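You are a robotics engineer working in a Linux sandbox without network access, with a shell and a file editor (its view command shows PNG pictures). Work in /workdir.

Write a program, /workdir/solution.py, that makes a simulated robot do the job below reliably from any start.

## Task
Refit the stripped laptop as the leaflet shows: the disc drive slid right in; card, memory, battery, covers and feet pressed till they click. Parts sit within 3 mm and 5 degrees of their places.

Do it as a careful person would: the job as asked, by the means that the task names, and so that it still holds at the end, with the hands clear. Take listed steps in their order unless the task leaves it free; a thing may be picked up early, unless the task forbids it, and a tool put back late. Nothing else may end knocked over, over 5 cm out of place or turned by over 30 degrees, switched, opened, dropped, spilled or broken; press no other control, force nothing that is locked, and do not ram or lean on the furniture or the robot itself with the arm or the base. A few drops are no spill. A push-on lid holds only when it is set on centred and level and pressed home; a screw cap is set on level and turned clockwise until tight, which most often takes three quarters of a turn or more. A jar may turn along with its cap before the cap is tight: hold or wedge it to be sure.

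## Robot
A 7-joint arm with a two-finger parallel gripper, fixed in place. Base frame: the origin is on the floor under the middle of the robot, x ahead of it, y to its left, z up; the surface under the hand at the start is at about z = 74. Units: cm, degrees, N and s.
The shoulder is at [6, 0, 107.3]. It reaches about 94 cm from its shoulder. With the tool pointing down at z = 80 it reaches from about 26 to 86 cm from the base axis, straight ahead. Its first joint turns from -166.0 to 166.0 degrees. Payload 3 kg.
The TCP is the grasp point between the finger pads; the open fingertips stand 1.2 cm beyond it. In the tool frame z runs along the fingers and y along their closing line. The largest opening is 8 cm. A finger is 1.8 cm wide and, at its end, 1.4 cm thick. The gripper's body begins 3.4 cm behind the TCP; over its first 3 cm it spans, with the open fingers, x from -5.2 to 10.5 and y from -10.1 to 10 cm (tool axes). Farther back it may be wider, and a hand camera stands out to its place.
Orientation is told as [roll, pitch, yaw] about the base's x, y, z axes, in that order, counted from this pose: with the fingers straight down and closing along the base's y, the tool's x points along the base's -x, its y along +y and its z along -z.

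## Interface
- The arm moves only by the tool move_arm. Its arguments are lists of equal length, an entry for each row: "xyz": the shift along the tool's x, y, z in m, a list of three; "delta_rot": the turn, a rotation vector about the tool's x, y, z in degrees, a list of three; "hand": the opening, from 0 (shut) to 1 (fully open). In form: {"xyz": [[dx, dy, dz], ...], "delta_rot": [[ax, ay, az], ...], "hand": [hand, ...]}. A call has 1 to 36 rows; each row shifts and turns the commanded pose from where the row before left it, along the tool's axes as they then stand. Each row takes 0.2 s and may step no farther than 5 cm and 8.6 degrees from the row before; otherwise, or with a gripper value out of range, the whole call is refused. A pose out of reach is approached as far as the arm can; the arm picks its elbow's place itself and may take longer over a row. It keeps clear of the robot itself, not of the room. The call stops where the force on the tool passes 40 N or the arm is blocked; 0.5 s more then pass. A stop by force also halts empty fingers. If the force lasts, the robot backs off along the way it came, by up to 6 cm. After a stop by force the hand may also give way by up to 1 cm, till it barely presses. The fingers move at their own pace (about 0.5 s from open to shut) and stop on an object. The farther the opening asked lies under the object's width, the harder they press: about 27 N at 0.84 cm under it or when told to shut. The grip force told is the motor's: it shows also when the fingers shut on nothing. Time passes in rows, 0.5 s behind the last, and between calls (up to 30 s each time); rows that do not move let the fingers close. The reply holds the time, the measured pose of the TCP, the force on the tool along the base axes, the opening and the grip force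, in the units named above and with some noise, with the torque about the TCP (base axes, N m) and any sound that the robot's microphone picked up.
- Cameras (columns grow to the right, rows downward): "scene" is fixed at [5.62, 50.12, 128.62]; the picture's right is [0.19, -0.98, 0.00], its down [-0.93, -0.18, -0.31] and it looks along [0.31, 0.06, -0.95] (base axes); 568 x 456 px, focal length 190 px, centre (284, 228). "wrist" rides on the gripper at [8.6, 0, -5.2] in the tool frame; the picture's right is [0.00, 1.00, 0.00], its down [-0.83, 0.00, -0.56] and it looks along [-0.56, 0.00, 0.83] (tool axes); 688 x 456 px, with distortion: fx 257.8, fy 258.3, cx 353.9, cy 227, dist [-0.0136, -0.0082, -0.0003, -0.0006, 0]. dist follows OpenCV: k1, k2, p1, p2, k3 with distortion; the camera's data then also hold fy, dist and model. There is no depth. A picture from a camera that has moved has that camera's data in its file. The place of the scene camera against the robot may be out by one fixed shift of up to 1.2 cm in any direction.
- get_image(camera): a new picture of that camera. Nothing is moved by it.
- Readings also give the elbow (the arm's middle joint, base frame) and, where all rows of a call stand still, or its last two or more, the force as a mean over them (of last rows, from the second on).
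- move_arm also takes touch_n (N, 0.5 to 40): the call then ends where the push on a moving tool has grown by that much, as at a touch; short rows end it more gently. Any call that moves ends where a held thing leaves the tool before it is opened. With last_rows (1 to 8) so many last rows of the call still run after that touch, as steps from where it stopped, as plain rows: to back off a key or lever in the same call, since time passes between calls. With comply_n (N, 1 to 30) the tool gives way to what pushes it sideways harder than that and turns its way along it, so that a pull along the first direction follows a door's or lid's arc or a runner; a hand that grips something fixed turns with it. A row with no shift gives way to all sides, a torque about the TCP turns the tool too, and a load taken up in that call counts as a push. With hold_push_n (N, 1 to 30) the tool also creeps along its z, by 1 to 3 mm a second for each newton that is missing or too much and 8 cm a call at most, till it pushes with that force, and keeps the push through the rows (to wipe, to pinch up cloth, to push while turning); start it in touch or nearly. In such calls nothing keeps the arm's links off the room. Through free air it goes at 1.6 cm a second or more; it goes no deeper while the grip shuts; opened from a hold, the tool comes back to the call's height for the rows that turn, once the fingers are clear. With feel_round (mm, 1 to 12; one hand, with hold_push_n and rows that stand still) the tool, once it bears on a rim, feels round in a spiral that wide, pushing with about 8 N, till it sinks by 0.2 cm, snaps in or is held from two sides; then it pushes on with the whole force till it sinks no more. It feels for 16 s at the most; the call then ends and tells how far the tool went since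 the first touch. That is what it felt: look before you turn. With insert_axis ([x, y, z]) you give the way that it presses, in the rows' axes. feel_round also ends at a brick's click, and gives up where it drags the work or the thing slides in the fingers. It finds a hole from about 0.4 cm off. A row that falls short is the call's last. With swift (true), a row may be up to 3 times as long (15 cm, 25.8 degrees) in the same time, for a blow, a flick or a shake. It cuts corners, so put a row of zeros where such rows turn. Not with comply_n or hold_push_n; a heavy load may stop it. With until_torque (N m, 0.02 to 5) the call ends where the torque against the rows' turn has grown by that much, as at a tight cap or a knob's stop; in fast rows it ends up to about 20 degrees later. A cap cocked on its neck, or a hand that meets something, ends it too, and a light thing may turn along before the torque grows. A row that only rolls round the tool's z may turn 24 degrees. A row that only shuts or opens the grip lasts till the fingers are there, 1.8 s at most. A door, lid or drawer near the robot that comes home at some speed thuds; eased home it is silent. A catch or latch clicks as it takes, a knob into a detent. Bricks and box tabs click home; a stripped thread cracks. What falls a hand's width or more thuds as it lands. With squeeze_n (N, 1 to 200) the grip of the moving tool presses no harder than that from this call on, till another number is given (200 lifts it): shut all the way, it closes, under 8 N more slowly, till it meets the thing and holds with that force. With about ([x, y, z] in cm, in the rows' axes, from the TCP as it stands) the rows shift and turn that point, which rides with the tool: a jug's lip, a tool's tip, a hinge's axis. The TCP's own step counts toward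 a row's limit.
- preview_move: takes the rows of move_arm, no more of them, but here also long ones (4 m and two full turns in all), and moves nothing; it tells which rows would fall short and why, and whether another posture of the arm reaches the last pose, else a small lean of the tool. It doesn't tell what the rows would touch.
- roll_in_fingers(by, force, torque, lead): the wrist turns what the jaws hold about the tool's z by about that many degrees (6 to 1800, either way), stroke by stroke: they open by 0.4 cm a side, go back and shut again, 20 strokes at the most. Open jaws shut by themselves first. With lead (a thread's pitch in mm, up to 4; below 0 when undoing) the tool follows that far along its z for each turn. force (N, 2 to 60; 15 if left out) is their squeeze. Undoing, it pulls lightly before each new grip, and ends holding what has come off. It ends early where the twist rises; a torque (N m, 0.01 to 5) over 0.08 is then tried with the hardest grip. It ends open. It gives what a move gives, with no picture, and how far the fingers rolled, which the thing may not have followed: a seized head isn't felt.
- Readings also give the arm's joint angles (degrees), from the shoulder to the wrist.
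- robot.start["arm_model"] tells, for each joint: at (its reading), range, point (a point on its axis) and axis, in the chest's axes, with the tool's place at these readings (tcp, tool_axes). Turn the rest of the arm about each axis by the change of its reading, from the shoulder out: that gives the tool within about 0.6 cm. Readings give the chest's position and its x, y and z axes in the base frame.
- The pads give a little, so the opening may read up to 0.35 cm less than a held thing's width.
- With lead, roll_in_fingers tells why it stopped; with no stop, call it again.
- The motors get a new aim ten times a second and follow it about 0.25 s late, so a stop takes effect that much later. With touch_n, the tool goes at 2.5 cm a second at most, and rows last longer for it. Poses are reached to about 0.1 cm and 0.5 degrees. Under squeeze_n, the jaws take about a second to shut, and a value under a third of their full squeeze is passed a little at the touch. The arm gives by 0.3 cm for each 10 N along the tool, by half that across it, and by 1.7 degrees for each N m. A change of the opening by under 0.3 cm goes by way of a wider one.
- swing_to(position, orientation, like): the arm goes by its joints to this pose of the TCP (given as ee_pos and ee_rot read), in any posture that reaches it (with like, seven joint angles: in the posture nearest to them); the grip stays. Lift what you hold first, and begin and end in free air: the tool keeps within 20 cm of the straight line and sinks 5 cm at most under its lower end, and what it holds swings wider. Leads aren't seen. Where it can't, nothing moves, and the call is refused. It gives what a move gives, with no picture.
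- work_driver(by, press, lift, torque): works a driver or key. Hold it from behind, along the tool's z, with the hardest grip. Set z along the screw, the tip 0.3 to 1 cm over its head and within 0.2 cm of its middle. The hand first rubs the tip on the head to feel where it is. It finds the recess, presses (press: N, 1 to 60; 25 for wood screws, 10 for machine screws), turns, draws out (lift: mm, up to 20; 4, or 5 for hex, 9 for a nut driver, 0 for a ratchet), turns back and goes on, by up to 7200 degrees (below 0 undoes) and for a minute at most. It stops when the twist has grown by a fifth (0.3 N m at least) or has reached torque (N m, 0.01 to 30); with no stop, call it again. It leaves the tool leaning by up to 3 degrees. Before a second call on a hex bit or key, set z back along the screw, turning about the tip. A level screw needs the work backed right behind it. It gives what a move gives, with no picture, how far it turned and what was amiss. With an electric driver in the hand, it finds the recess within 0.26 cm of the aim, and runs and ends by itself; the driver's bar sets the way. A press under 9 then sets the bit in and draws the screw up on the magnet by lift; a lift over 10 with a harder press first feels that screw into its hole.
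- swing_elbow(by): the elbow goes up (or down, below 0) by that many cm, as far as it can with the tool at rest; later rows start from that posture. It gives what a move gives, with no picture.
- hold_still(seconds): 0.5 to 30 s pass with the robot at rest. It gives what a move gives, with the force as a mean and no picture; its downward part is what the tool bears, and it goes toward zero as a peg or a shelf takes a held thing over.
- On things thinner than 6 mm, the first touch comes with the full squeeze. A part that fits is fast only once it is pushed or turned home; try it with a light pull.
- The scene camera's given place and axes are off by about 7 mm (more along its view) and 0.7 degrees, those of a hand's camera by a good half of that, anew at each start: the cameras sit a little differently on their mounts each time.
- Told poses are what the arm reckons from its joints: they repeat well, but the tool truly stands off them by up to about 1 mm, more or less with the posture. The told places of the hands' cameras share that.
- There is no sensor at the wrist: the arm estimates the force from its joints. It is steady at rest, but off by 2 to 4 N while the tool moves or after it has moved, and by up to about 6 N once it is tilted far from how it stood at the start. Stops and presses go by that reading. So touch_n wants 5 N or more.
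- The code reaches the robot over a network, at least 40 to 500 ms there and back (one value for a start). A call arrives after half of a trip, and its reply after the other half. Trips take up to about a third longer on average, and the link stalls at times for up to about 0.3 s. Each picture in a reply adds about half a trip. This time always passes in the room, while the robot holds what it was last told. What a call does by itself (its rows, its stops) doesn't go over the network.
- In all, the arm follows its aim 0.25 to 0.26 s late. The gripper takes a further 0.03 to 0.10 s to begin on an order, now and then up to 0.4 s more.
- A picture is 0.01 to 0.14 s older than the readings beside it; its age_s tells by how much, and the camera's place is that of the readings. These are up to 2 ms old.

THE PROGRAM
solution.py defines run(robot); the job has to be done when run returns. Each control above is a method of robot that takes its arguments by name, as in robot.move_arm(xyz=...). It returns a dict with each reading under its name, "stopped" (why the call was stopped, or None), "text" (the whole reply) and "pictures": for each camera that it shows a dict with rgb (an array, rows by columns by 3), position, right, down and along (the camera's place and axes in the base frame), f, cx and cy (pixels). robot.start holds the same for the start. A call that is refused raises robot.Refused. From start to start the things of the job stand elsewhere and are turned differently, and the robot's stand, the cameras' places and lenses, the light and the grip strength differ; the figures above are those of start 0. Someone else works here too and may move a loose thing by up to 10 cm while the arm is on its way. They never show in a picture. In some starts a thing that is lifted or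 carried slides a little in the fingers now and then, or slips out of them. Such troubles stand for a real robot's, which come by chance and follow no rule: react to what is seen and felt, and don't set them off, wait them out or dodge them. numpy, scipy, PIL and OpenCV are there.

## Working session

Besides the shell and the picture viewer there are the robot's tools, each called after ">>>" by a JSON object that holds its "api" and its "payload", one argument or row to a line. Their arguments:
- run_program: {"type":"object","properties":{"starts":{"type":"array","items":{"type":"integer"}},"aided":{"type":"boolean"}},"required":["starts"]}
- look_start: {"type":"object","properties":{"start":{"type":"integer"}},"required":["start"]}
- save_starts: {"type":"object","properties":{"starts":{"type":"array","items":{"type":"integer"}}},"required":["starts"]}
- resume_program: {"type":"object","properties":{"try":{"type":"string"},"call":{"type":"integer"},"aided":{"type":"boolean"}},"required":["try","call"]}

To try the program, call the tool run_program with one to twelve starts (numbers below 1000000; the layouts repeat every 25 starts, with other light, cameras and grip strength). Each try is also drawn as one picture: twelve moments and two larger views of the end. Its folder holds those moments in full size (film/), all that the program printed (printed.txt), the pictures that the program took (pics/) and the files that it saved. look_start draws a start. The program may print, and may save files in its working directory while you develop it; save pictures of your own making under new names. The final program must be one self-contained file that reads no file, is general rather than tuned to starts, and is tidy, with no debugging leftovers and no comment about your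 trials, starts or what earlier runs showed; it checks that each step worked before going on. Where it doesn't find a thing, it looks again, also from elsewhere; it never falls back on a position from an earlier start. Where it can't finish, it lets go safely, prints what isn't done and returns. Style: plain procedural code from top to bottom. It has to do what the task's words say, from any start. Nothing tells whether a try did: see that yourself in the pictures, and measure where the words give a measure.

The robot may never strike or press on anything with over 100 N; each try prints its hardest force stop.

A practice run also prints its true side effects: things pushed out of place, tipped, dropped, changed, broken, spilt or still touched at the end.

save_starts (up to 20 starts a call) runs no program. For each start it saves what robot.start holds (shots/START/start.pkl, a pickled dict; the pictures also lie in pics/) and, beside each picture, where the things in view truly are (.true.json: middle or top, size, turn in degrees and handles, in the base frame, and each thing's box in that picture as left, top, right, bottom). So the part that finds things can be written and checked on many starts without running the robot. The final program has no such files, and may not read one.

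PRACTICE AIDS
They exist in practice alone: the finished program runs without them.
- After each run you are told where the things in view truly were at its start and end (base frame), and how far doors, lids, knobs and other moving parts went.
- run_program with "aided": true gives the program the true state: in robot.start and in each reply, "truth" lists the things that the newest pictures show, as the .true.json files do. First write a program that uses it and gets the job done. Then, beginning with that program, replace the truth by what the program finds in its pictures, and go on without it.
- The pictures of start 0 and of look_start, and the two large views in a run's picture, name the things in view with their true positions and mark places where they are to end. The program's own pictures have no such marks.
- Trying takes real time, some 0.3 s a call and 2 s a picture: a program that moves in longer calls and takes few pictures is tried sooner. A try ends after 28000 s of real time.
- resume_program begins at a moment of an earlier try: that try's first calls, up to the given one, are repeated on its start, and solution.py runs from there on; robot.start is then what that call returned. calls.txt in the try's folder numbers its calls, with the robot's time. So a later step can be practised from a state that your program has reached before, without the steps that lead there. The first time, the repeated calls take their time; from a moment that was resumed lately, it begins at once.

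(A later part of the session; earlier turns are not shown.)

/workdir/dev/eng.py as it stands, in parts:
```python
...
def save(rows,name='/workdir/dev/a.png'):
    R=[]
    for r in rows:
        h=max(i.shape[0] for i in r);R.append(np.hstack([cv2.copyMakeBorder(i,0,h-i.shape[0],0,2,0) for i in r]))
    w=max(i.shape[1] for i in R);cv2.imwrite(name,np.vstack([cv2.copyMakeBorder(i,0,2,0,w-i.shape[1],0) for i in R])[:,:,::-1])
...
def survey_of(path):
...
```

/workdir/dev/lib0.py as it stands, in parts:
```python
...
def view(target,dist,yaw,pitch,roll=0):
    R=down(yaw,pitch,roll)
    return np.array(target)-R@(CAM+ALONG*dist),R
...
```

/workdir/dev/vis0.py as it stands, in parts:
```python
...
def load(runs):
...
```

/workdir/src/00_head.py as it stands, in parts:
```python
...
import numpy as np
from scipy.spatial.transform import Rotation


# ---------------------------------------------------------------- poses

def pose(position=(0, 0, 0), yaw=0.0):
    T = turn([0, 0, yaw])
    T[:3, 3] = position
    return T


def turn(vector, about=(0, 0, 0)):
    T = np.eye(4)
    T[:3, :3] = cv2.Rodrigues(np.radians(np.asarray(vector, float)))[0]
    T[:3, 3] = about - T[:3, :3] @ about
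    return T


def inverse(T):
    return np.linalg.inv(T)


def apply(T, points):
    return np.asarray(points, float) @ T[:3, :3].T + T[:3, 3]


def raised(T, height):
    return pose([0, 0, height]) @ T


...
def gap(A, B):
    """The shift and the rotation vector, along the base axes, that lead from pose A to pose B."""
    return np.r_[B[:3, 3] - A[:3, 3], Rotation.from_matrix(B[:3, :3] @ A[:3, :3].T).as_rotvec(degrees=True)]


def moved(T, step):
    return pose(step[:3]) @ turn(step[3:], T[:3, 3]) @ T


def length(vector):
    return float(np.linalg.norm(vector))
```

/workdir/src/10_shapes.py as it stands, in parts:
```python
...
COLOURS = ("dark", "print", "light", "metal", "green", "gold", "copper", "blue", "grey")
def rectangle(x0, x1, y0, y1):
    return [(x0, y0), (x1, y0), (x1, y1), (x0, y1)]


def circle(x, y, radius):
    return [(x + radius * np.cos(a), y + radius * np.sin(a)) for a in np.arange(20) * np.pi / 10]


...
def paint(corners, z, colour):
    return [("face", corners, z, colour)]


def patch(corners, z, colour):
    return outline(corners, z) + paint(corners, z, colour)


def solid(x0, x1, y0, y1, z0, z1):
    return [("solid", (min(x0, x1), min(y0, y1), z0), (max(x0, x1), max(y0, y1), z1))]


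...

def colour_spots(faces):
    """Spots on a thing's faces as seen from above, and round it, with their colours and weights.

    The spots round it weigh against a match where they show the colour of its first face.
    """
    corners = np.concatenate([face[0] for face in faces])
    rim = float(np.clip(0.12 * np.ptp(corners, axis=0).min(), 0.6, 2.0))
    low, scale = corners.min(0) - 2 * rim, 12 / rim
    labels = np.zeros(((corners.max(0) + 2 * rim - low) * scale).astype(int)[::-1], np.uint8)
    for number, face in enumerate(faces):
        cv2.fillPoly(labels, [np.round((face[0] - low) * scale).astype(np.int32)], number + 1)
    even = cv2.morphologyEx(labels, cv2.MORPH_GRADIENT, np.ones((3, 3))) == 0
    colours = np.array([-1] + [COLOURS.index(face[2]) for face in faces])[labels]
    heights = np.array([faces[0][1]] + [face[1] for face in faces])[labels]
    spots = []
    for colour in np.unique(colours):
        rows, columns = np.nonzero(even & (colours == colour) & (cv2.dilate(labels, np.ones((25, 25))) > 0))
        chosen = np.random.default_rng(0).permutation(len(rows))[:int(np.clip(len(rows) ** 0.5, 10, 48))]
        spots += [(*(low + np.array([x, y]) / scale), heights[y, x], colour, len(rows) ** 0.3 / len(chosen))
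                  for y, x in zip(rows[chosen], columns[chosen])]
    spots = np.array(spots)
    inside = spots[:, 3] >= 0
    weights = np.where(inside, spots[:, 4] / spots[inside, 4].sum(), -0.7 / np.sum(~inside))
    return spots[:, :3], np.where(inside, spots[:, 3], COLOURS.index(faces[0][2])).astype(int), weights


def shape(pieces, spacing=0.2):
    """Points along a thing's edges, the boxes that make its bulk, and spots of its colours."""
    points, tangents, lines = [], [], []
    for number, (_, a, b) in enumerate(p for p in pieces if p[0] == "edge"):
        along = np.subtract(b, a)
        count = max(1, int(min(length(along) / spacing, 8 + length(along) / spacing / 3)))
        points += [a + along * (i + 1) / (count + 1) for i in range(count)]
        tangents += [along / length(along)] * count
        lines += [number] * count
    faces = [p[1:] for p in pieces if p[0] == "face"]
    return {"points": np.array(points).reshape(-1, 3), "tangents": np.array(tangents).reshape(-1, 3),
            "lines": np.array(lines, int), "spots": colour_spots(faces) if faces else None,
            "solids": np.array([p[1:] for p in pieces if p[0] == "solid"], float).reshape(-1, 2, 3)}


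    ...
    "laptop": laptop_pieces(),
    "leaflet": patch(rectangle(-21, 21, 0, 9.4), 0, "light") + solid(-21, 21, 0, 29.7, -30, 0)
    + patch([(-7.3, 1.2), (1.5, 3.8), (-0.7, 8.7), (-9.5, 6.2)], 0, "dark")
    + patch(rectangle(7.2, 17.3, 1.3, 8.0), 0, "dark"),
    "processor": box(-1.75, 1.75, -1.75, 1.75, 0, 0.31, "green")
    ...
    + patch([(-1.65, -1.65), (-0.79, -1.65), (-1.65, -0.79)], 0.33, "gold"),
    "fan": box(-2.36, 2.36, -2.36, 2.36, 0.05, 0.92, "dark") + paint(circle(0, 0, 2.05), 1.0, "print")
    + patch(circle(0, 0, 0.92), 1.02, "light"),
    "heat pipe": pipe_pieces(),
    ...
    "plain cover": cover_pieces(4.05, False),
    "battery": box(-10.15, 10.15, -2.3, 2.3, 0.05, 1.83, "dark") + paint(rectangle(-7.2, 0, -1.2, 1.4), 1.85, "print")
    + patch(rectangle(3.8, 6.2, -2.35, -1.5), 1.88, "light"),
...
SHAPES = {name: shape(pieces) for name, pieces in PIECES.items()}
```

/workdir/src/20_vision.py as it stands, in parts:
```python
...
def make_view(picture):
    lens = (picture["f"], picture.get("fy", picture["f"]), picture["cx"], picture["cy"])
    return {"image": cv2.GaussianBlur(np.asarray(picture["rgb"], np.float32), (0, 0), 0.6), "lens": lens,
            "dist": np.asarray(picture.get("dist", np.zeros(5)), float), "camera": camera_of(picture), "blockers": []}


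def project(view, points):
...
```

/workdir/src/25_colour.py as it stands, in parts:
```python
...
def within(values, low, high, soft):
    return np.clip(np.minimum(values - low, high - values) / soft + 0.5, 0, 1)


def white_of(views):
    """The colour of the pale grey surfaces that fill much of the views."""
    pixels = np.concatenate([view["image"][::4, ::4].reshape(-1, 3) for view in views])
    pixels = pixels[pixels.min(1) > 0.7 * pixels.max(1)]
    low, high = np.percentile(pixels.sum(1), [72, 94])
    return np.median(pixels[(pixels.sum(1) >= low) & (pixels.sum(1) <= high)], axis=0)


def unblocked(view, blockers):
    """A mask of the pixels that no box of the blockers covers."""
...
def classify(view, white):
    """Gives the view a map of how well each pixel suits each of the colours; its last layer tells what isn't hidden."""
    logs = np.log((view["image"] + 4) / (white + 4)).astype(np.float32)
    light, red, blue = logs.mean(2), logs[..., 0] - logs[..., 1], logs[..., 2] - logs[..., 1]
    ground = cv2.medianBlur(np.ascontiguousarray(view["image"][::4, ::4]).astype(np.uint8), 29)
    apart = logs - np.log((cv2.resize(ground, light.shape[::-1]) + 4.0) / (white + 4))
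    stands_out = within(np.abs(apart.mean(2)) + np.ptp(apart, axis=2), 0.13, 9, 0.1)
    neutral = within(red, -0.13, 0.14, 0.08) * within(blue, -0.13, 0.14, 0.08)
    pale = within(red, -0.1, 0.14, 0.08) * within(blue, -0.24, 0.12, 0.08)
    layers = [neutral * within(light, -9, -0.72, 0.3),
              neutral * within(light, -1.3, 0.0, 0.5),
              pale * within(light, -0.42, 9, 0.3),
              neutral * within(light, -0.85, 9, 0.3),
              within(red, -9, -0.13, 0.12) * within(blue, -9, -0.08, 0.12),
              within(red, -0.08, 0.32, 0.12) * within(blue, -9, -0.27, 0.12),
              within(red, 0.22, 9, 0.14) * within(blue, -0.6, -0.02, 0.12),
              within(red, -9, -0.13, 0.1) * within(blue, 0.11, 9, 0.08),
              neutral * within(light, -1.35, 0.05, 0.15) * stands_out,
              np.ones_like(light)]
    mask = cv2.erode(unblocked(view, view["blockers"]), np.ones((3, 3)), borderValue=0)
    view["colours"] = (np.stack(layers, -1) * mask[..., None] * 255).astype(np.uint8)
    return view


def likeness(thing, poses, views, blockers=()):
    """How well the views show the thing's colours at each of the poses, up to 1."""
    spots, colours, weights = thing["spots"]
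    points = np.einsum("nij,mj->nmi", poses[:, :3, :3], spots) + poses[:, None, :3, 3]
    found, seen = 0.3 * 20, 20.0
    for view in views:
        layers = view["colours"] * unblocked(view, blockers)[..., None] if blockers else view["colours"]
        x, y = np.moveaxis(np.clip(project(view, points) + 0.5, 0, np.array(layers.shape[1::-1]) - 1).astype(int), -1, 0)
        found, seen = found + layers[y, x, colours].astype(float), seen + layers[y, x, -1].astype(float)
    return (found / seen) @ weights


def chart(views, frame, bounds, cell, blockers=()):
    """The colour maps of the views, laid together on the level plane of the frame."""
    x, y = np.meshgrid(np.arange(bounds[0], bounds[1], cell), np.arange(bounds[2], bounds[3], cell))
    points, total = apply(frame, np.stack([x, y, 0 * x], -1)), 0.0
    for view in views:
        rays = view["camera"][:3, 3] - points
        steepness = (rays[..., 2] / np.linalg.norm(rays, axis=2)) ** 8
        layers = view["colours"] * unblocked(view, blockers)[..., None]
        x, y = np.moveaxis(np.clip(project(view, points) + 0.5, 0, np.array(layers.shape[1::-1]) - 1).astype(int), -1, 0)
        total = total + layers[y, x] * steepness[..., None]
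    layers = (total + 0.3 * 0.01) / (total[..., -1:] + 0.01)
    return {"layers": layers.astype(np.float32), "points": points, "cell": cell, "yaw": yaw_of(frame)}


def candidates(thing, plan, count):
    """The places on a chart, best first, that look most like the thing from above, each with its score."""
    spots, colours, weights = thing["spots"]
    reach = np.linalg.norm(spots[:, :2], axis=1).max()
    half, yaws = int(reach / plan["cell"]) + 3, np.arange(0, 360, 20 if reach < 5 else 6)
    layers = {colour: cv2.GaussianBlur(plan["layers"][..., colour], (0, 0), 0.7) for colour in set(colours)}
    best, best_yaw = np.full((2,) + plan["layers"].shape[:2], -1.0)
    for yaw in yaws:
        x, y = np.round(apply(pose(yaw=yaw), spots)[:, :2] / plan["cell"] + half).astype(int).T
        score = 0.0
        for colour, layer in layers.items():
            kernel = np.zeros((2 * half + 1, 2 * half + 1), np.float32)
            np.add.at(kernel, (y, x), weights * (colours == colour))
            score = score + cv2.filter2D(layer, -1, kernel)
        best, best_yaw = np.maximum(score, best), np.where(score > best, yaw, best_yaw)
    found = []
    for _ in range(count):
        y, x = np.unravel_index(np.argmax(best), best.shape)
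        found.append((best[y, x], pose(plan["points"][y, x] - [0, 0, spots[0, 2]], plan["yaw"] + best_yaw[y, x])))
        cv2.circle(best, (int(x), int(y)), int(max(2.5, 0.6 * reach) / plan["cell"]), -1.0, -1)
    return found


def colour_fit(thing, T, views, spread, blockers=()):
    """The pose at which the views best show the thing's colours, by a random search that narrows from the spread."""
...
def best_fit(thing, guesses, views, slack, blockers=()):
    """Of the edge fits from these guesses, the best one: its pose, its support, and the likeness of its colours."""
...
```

View /workdir/dev/a.png

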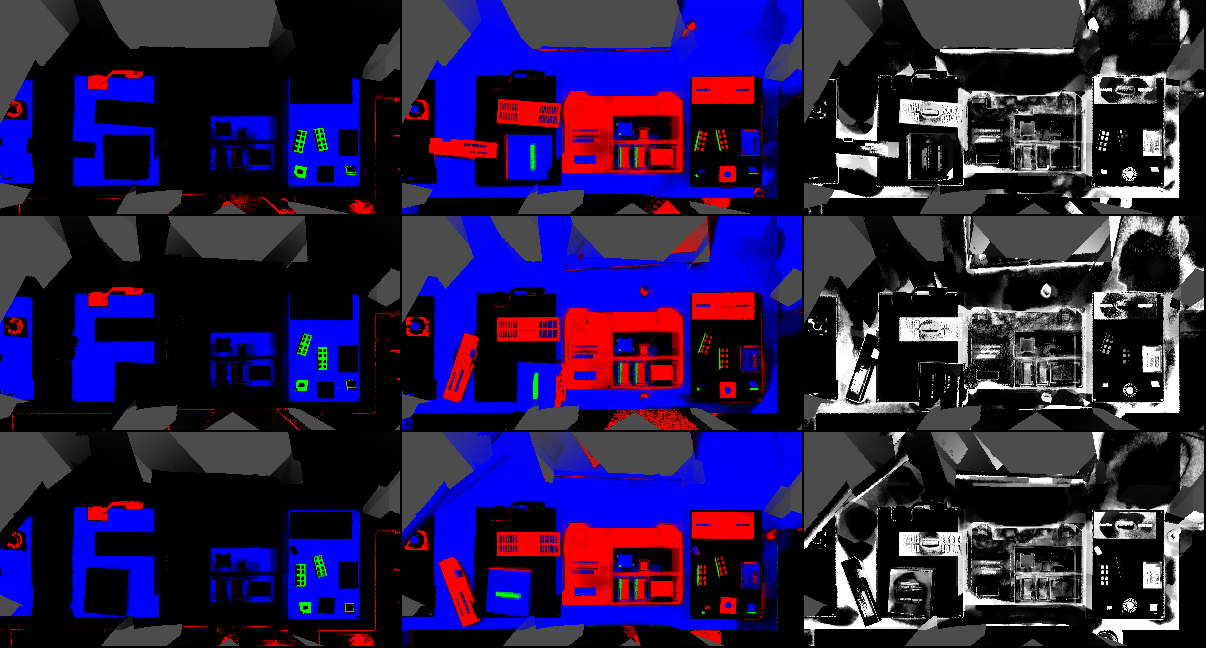

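```bash
cd /workdir && python3 - <<'E'
s=open('src/10_shapes.py').read()
a=s.index('def colour_spots');b=s.index('def shape(')
s=s[:a]+'''def colour_spots(faces):
    """Groups of spots, round a thing and then on each of its colours as seen from above: points, colour and weight."""
    corners = np.concatenate([face[0] for face in faces])
    rim = float(np.clip(0.12 * np.ptp(corners, axis=0).min(), 0.6, 2.0))
    low, scale = corners.min(0) - 2 * rim, 12 / rim
    labels = np.zeros(((corners.max(0) + 2 * rim - low) * scale).astype(int)[::-1], np.uint8)
    for number, face in enumerate(faces):
        cv2.fillPoly(labels, [np.round((face[0] - low) * scale).astype(np.int32)], number + 1)
    even = cv2.morphologyEx(labels, cv2.MORPH_GRADIENT, np.ones((3, 3))) == 0
    colours = np.array([-1] + [COLOURS.index(face[2]) for face in faces])[labels]
    heights = np.array([faces[0][1]] + [face[1] for face in faces])[labels]
    groups = []
    for colour in np.unique(colours):
        y, x = np.nonzero(even & (colours == colour) & (cv2.dilate(labels, np.ones((25, 25))) > 0))
        points = np.c_[low + np.c_[x, y] / scale, heights[y, x]]
        groups.append((np.random.default_rng(0).permutation(points)[:int(np.clip(len(x) ** 0.5, 10, 48))], colour, len(x) ** 0.3))
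    total = sum(weight for _, _, weight in groups[1:])
    return [(groups[0][0], COLOURS.index(faces[0][2]), 0.7)] + [(p, c, weight / total) for p, c, weight in groups[1:]]


'''+s[b:]
s=s.replace('''patch(rectangle(-21, 21, 0, 9.4), 0, "light") + solid(-21, 21, 0, 29.7, -30, 0)
    + patch([(-7.3, 1.2), (1.5, 3.8), (-0.7, 8.7), (-9.5, 6.2)], 0, "dark")
''','''paint(rectangle(-21, 21, 0, 9.4), 0, "dark") + patch(rectangle(-21, 21, 0, 9.4), 0, "light")
    + solid(-21, 21, 0, 29.7, -30, 0) + patch([(-7.3, 1.2), (1.5, 3.8), (-0.7, 8.7), (-9.5, 6.2)], 0, "dark")
''')
s=s.replace('''+ paint(circle(0, 0, 2.05), 1.0, "print")
    + patch''','''+ patch''').replace('1.85, "print")','1.85, "print")')
open('src/10_shapes.py','w').write(s)
s=open('src/25_colour.py').read()
a=s.index('    ground = cv2.medianBlur');b=s.index('    neutral =')
s=s[:a]+'''    bluish = within(red, -9, -0.13, 0.1) * within(blue, 0.11, 9, 0.08)
    window = np.ones((int(3.8 * view["lens"][0] / max(8, view["camera"][2, 3] - BENCH)) | 1,) * 2)
    dents = [cv2.morphologyEx(cv2.blur(layer, (3, 3)), cv2.MORPH_BLACKHAT, window) for layer in (light, bluish)]
    stands_out = np.maximum(within(dents[0], 0.15, 9, 0.12), within(dents[1], 0.5, 9, 0.4))
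'''+s[b:]
s=s.replace('''              within(red, -9, -0.13, 0.1) * within(blue, 0.11, 9, 0.08),
''','''              bluish,
''').replace("within(light, -1.35, 0.05, 0.15)","within(light, -1.2, 0.05, 0.15)")
a=s.index('def likeness');b=s.index('def chart')
s=s[:a]+'''def layers_at(view, points, blockers, layers):
    x, y = np.moveaxis(np.clip(project(view, points) + 0.5, 0, np.array(view["image"].shape[1::-1]) - 1).astype(int), -1, 0)
    return view["colours"][y[..., None], x[..., None], layers] * unblocked(view, blockers)[y, x, None].astype(np.float32)


def blend(thing, shares):
    """One score from the share of each group of spots that shows its colour: the first must not, all others must."""
    shares = [1 - shares[0]] + list(shares[1:])
    return np.exp(sum(weight * np.log(0.03 + np.clip(share, 0, 0.97)) for share, (_, _, weight) in zip(shares, thing["spots"])))


def likeness(thing, poses, views, blockers=()):
    """How well the views show the thing's colours at each of the poses, from 0 to 1."""
    spots = np.concatenate([points for points, _, _ in thing["spots"]])
    layers = np.array([(colour, -1) for points, colour, _ in thing["spots"] for _ in points])
    spots = spots @ poses[:, :3, :3].transpose(0, 2, 1) + poses[:, None, :3, 3]
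    total = sum(layers_at(view, spots, blockers, layers) for view in views) + [6, 20]
    groups = np.split(total[..., 0] / total[..., 1], np.cumsum([len(group[0]) for group in thing["spots"]])[:-1], axis=1)
    return blend(thing, [group.mean(1) for group in groups])


'''+s[b:]
s=s.replace('''        layers = view["colours"] * unblocked(view, blockers)[..., None]
        x, y = np.moveaxis(np.clip(project(view, points) + 0.5, 0, np.array(layers.shape[1::-1]) - 1).astype(int), -1, 0)
        total = total + layers[y, x] * steepness[..., None]
''','''        total = total + layers_at(view, points, blockers, np.arange(len(COLOURS) + 1)) * steepness[..., None]
''').replace("(total + 0.3 * 0.01) / (total[..., -1:] + 0.01)","total / (total[..., -1:] + 0.001)")
a=s.index('    spots, colours, weights = thing["spots"]\n    reach');b=s.index('        best, best_yaw = np.maximum')
s=s[:a]+'''    rim = thing["spots"][0][0]
    reach = np.linalg.norm(rim[:, :2], axis=1).max()
    half = int(reach / plan["cell"]) + 2
    layers = [cv2.GaussianBlur(plan["layers"][..., colour], (0, 0), 0.7) for _, colour, _ in thing["spots"]]
    best, best_yaw = np.zeros((2,) + layers[0].shape)
    for yaw in range(0, 360, 15 if reach < 6 else 5):
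        shares = []
        for (points, _, _), layer in zip(thing["spots"], layers):
            x, y = np.round(apply(pose(yaw=yaw), points)[:, :2] / plan["cell"] + half).astype(int).T
            kernel = np.zeros((2 * half + 1, 2 * half + 1), np.float32)
            np.add.at(kernel, (y, x), 1 / len(points))
            shares.append(cv2.filter2D(layer, -1, kernel))
        score = blend(thing, shares)
'''+s[b:]
s=s.replace("[0, 0, spots[0, 2]]","[0, 0, rim[0, 2]]")
open('src/25_colour.py','w').write(s)
s=open('src/00_head.py').read()
s=s.replace('''import Rotation

''','''import Rotation

BENCH = 74.0  # the height of the bench, roughly

''',1)
open('src/00_head.py','w').write(s)
E
cat > /tmp/a.py <<'E'
exec(open('/workdir/dev/eng.py').read())
ims=[]
for r in ('25','42','44'):
    S=survey_of(f'runs/012_start{r}/survey.pkl');L=S['job']['laptop'];V=S['views'];t0=time.time()
    w=white_of(V);[classify(v,w) for v in V]
    lf=SHAPES['leaflet'];P=np.array([L@pose([x,y,0],a)@turn([63,0,0]) for x in np.arange(-24,25,1.5) for y in np.arange(14,42,1) for a in(-5,0,5)])
    sc=likeness(lf,P,V);T=colour_fit(lf,P[np.argmax(sc)],V,[1,1,.01,.1,.1,3]);F,s,c=best_fit(lf,[T,moved(T,[0,0,0,0,0,4]),moved(T,[0,0,0,0,0,-4])],V,[1,1,.05,.2,.2,4]);print('leaflet %.2f'%sc.max(),gap(np.eye(4),inverse(L)@T@turn([-63,0,0])),gap(np.eye(4),inverse(L)@F@turn([-63,0,0])),'%.2f %.2f'%(s,c))
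    bl=[(SHAPES['laptop'],L)]
    plan=chart(V,raised(L,1.5),(-66,54,-24,40),.3,[(shape(solid(-21,21,0,12,-.1,0)),F)])
    ims.append((plan['layers'][::-1,:,[8,8,8]]*255).astype(np.uint8))
    for n,Ts in S['P'].items():
        if n=='laptop':continue
        C=candidates(SHAPES[n],plan,len(Ts)+(6 if n=='foot' else 1));o=[]
        for sc,T in C:
            G=min(Ts,key=lambda G:length(gap(G,T)[:2]));o.append('%.2f'%sc+('*' if length(gap(G,T)[:2])<1.3 else '@%d,%d'%tuple(apply(inverse(L),T[:3,3])[:2])))
        print(' ',n,*o)
save([ims])
import json
o=[]
for s in sorted(int(d) for d in os.listdir('shots')):
    S=pickle.load(open(f'shots/{s}/start.pkl','rb'));t0=time.time()
    V=[make_view(S['pictures'][c]) for c in('scene',)];V=[classify(v,white_of([v])) for v in V]
    T={}
    for f in glob.glob(f'shots/{s}/pics/*.true.json'):
        J=json.load(open(f));J=J['things'] if isinstance(J,dict) else J
        for t in J:T[t['name']]=t
    hp=T.get('heat pipe');L=pose([*hp['centre'][:2],74],hp['yaw'])@pose([31.3,-15.25,0])
    C=candidates(SHAPES['laptop'],chart(V,pose([0,0,77]),(-60,105,-100,100),.7),2)
    o.append('%d:%.2f/%.2f'%(s,C[0][0],C[1][0])+('' if length(gap(L,C[0][1])[:2])<4 and abs(gap(L,C[0][1])[5])<10 else ' BAD'))
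print(*o)
E
python3 /tmp/a.py
```

```text
leaflet 0.82 [-5.97 27.39 -0.   -0.03  0.02  0.43] [-6.02 27.09  0.26  0.08 -0.06 -0.23] 0.62 0.85
  processor 0.71* 0.37@38,-10
  heat pipe 0.74* 0.60@42,-22
  fan 0.81* 0.53@20,30
  disk 0.73* 0.69@-15,-14
  drive 0.83* 0.45@-50,-12
  card 0.47* 0.37@23,-11
  memory 0.58* 0.57* 0.37@30,-4
  battery 0.72* 0.69@-10,-10
  vented cover 0.94* 0.74@8,9
  plain cover 0.95* 0.78@8,8
  foot 0.78@-15,-7 0.78@-58,-15 0.77@39,-10 0.73* 0.72@-8,-10 0.72@-24,24 0.72@39,-2 0.72@-13,-10
leaflet 0.83 [ 4.15 27.72 -0.    0.03  0.01 -0.32] [ 4.35 27.71  0.1  -0.02  0.05  4.4 ] 0.49 0.83
  processor 0.67* 0.40@38,-10
  heat pipe 0.73* 0.47@-26,18
  fan 0.80* 0.51@8,-13
  disk 0.71@-14,-14 0.68@-22,-6
  drive 0.80* 0.39@-24,-4
  card 0.55* 0.31@-27,-13
  memory 0.53* 0.48* 0.34@24,-1
  battery 0.69* 0.67@-16,-8
  vented cover 0.93* 0.71@9,8
  plain cover 0.93* 0.76@-28,5
  foot 0.81@39,-10 0.76* 0.74@22,25 0.73@42,-11 0.73@-13,-10 0.73@-8,-10 0.72@-36,3 0.71@0,24
leaflet 0.76 [-1.56 28.7   0.    0.   -0.01 -3.52] [-1.53 28.56  0.07  0.04  0.19 -2.79] 0.55 0.79
  processor 0.58* 0.45@38,-12
  heat pipe 0.72* 0.63@41,-23
  fan 0.82* 0.56@23,-18
  disk 0.72* 0.71@-15,-14
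  drive 0.84* 0.35@25,-15
  card 0.61* 0.31@-36,-7
  memory 0.58* 0.50* 0.38@23,-5
  battery 0.72@-10,-10 0.66@41,14
  vented cover 0.94* 0.74@29,12
  plain cover 0.95* 0.78@8,8
  foot 0.82* 0.79@38,-12 0.76@39,-2 0.75* 0.73@-31,3 0.73@-25,9 0.72@-36,39 0.71@-36,3
0:0.63/0.50 1:0.70/0.50 2:0.71/0.52 3:0.78/0.52 4:0.74/0.49 5:0.66/0.52 6:0.55/0.52 BAD 7:0.62/0.51 8:0.78/0.52 9:0.73/0.51 10:0.70/0.50 11:0.75/0.52 12:0.80/0.50 13:0.68/0.49 14:0.62/0.51 15:0.64/0.50 16:0.69/0.51 17:0.63/0.50 18:0.79/0.53 19:0.62/0.54 20:0.52/0.49 21:0.76/0.51 22:0.70/0.50 23:0.73/0.49 24:0.71/0.49 46:0.66/0.50 71:0.73/0.49 96:0.74/0.48 121:0.77/0.51 146:0.76/0.50 171:0.74/0.49 196:0.76/0.49 221:0.80/0.52
```

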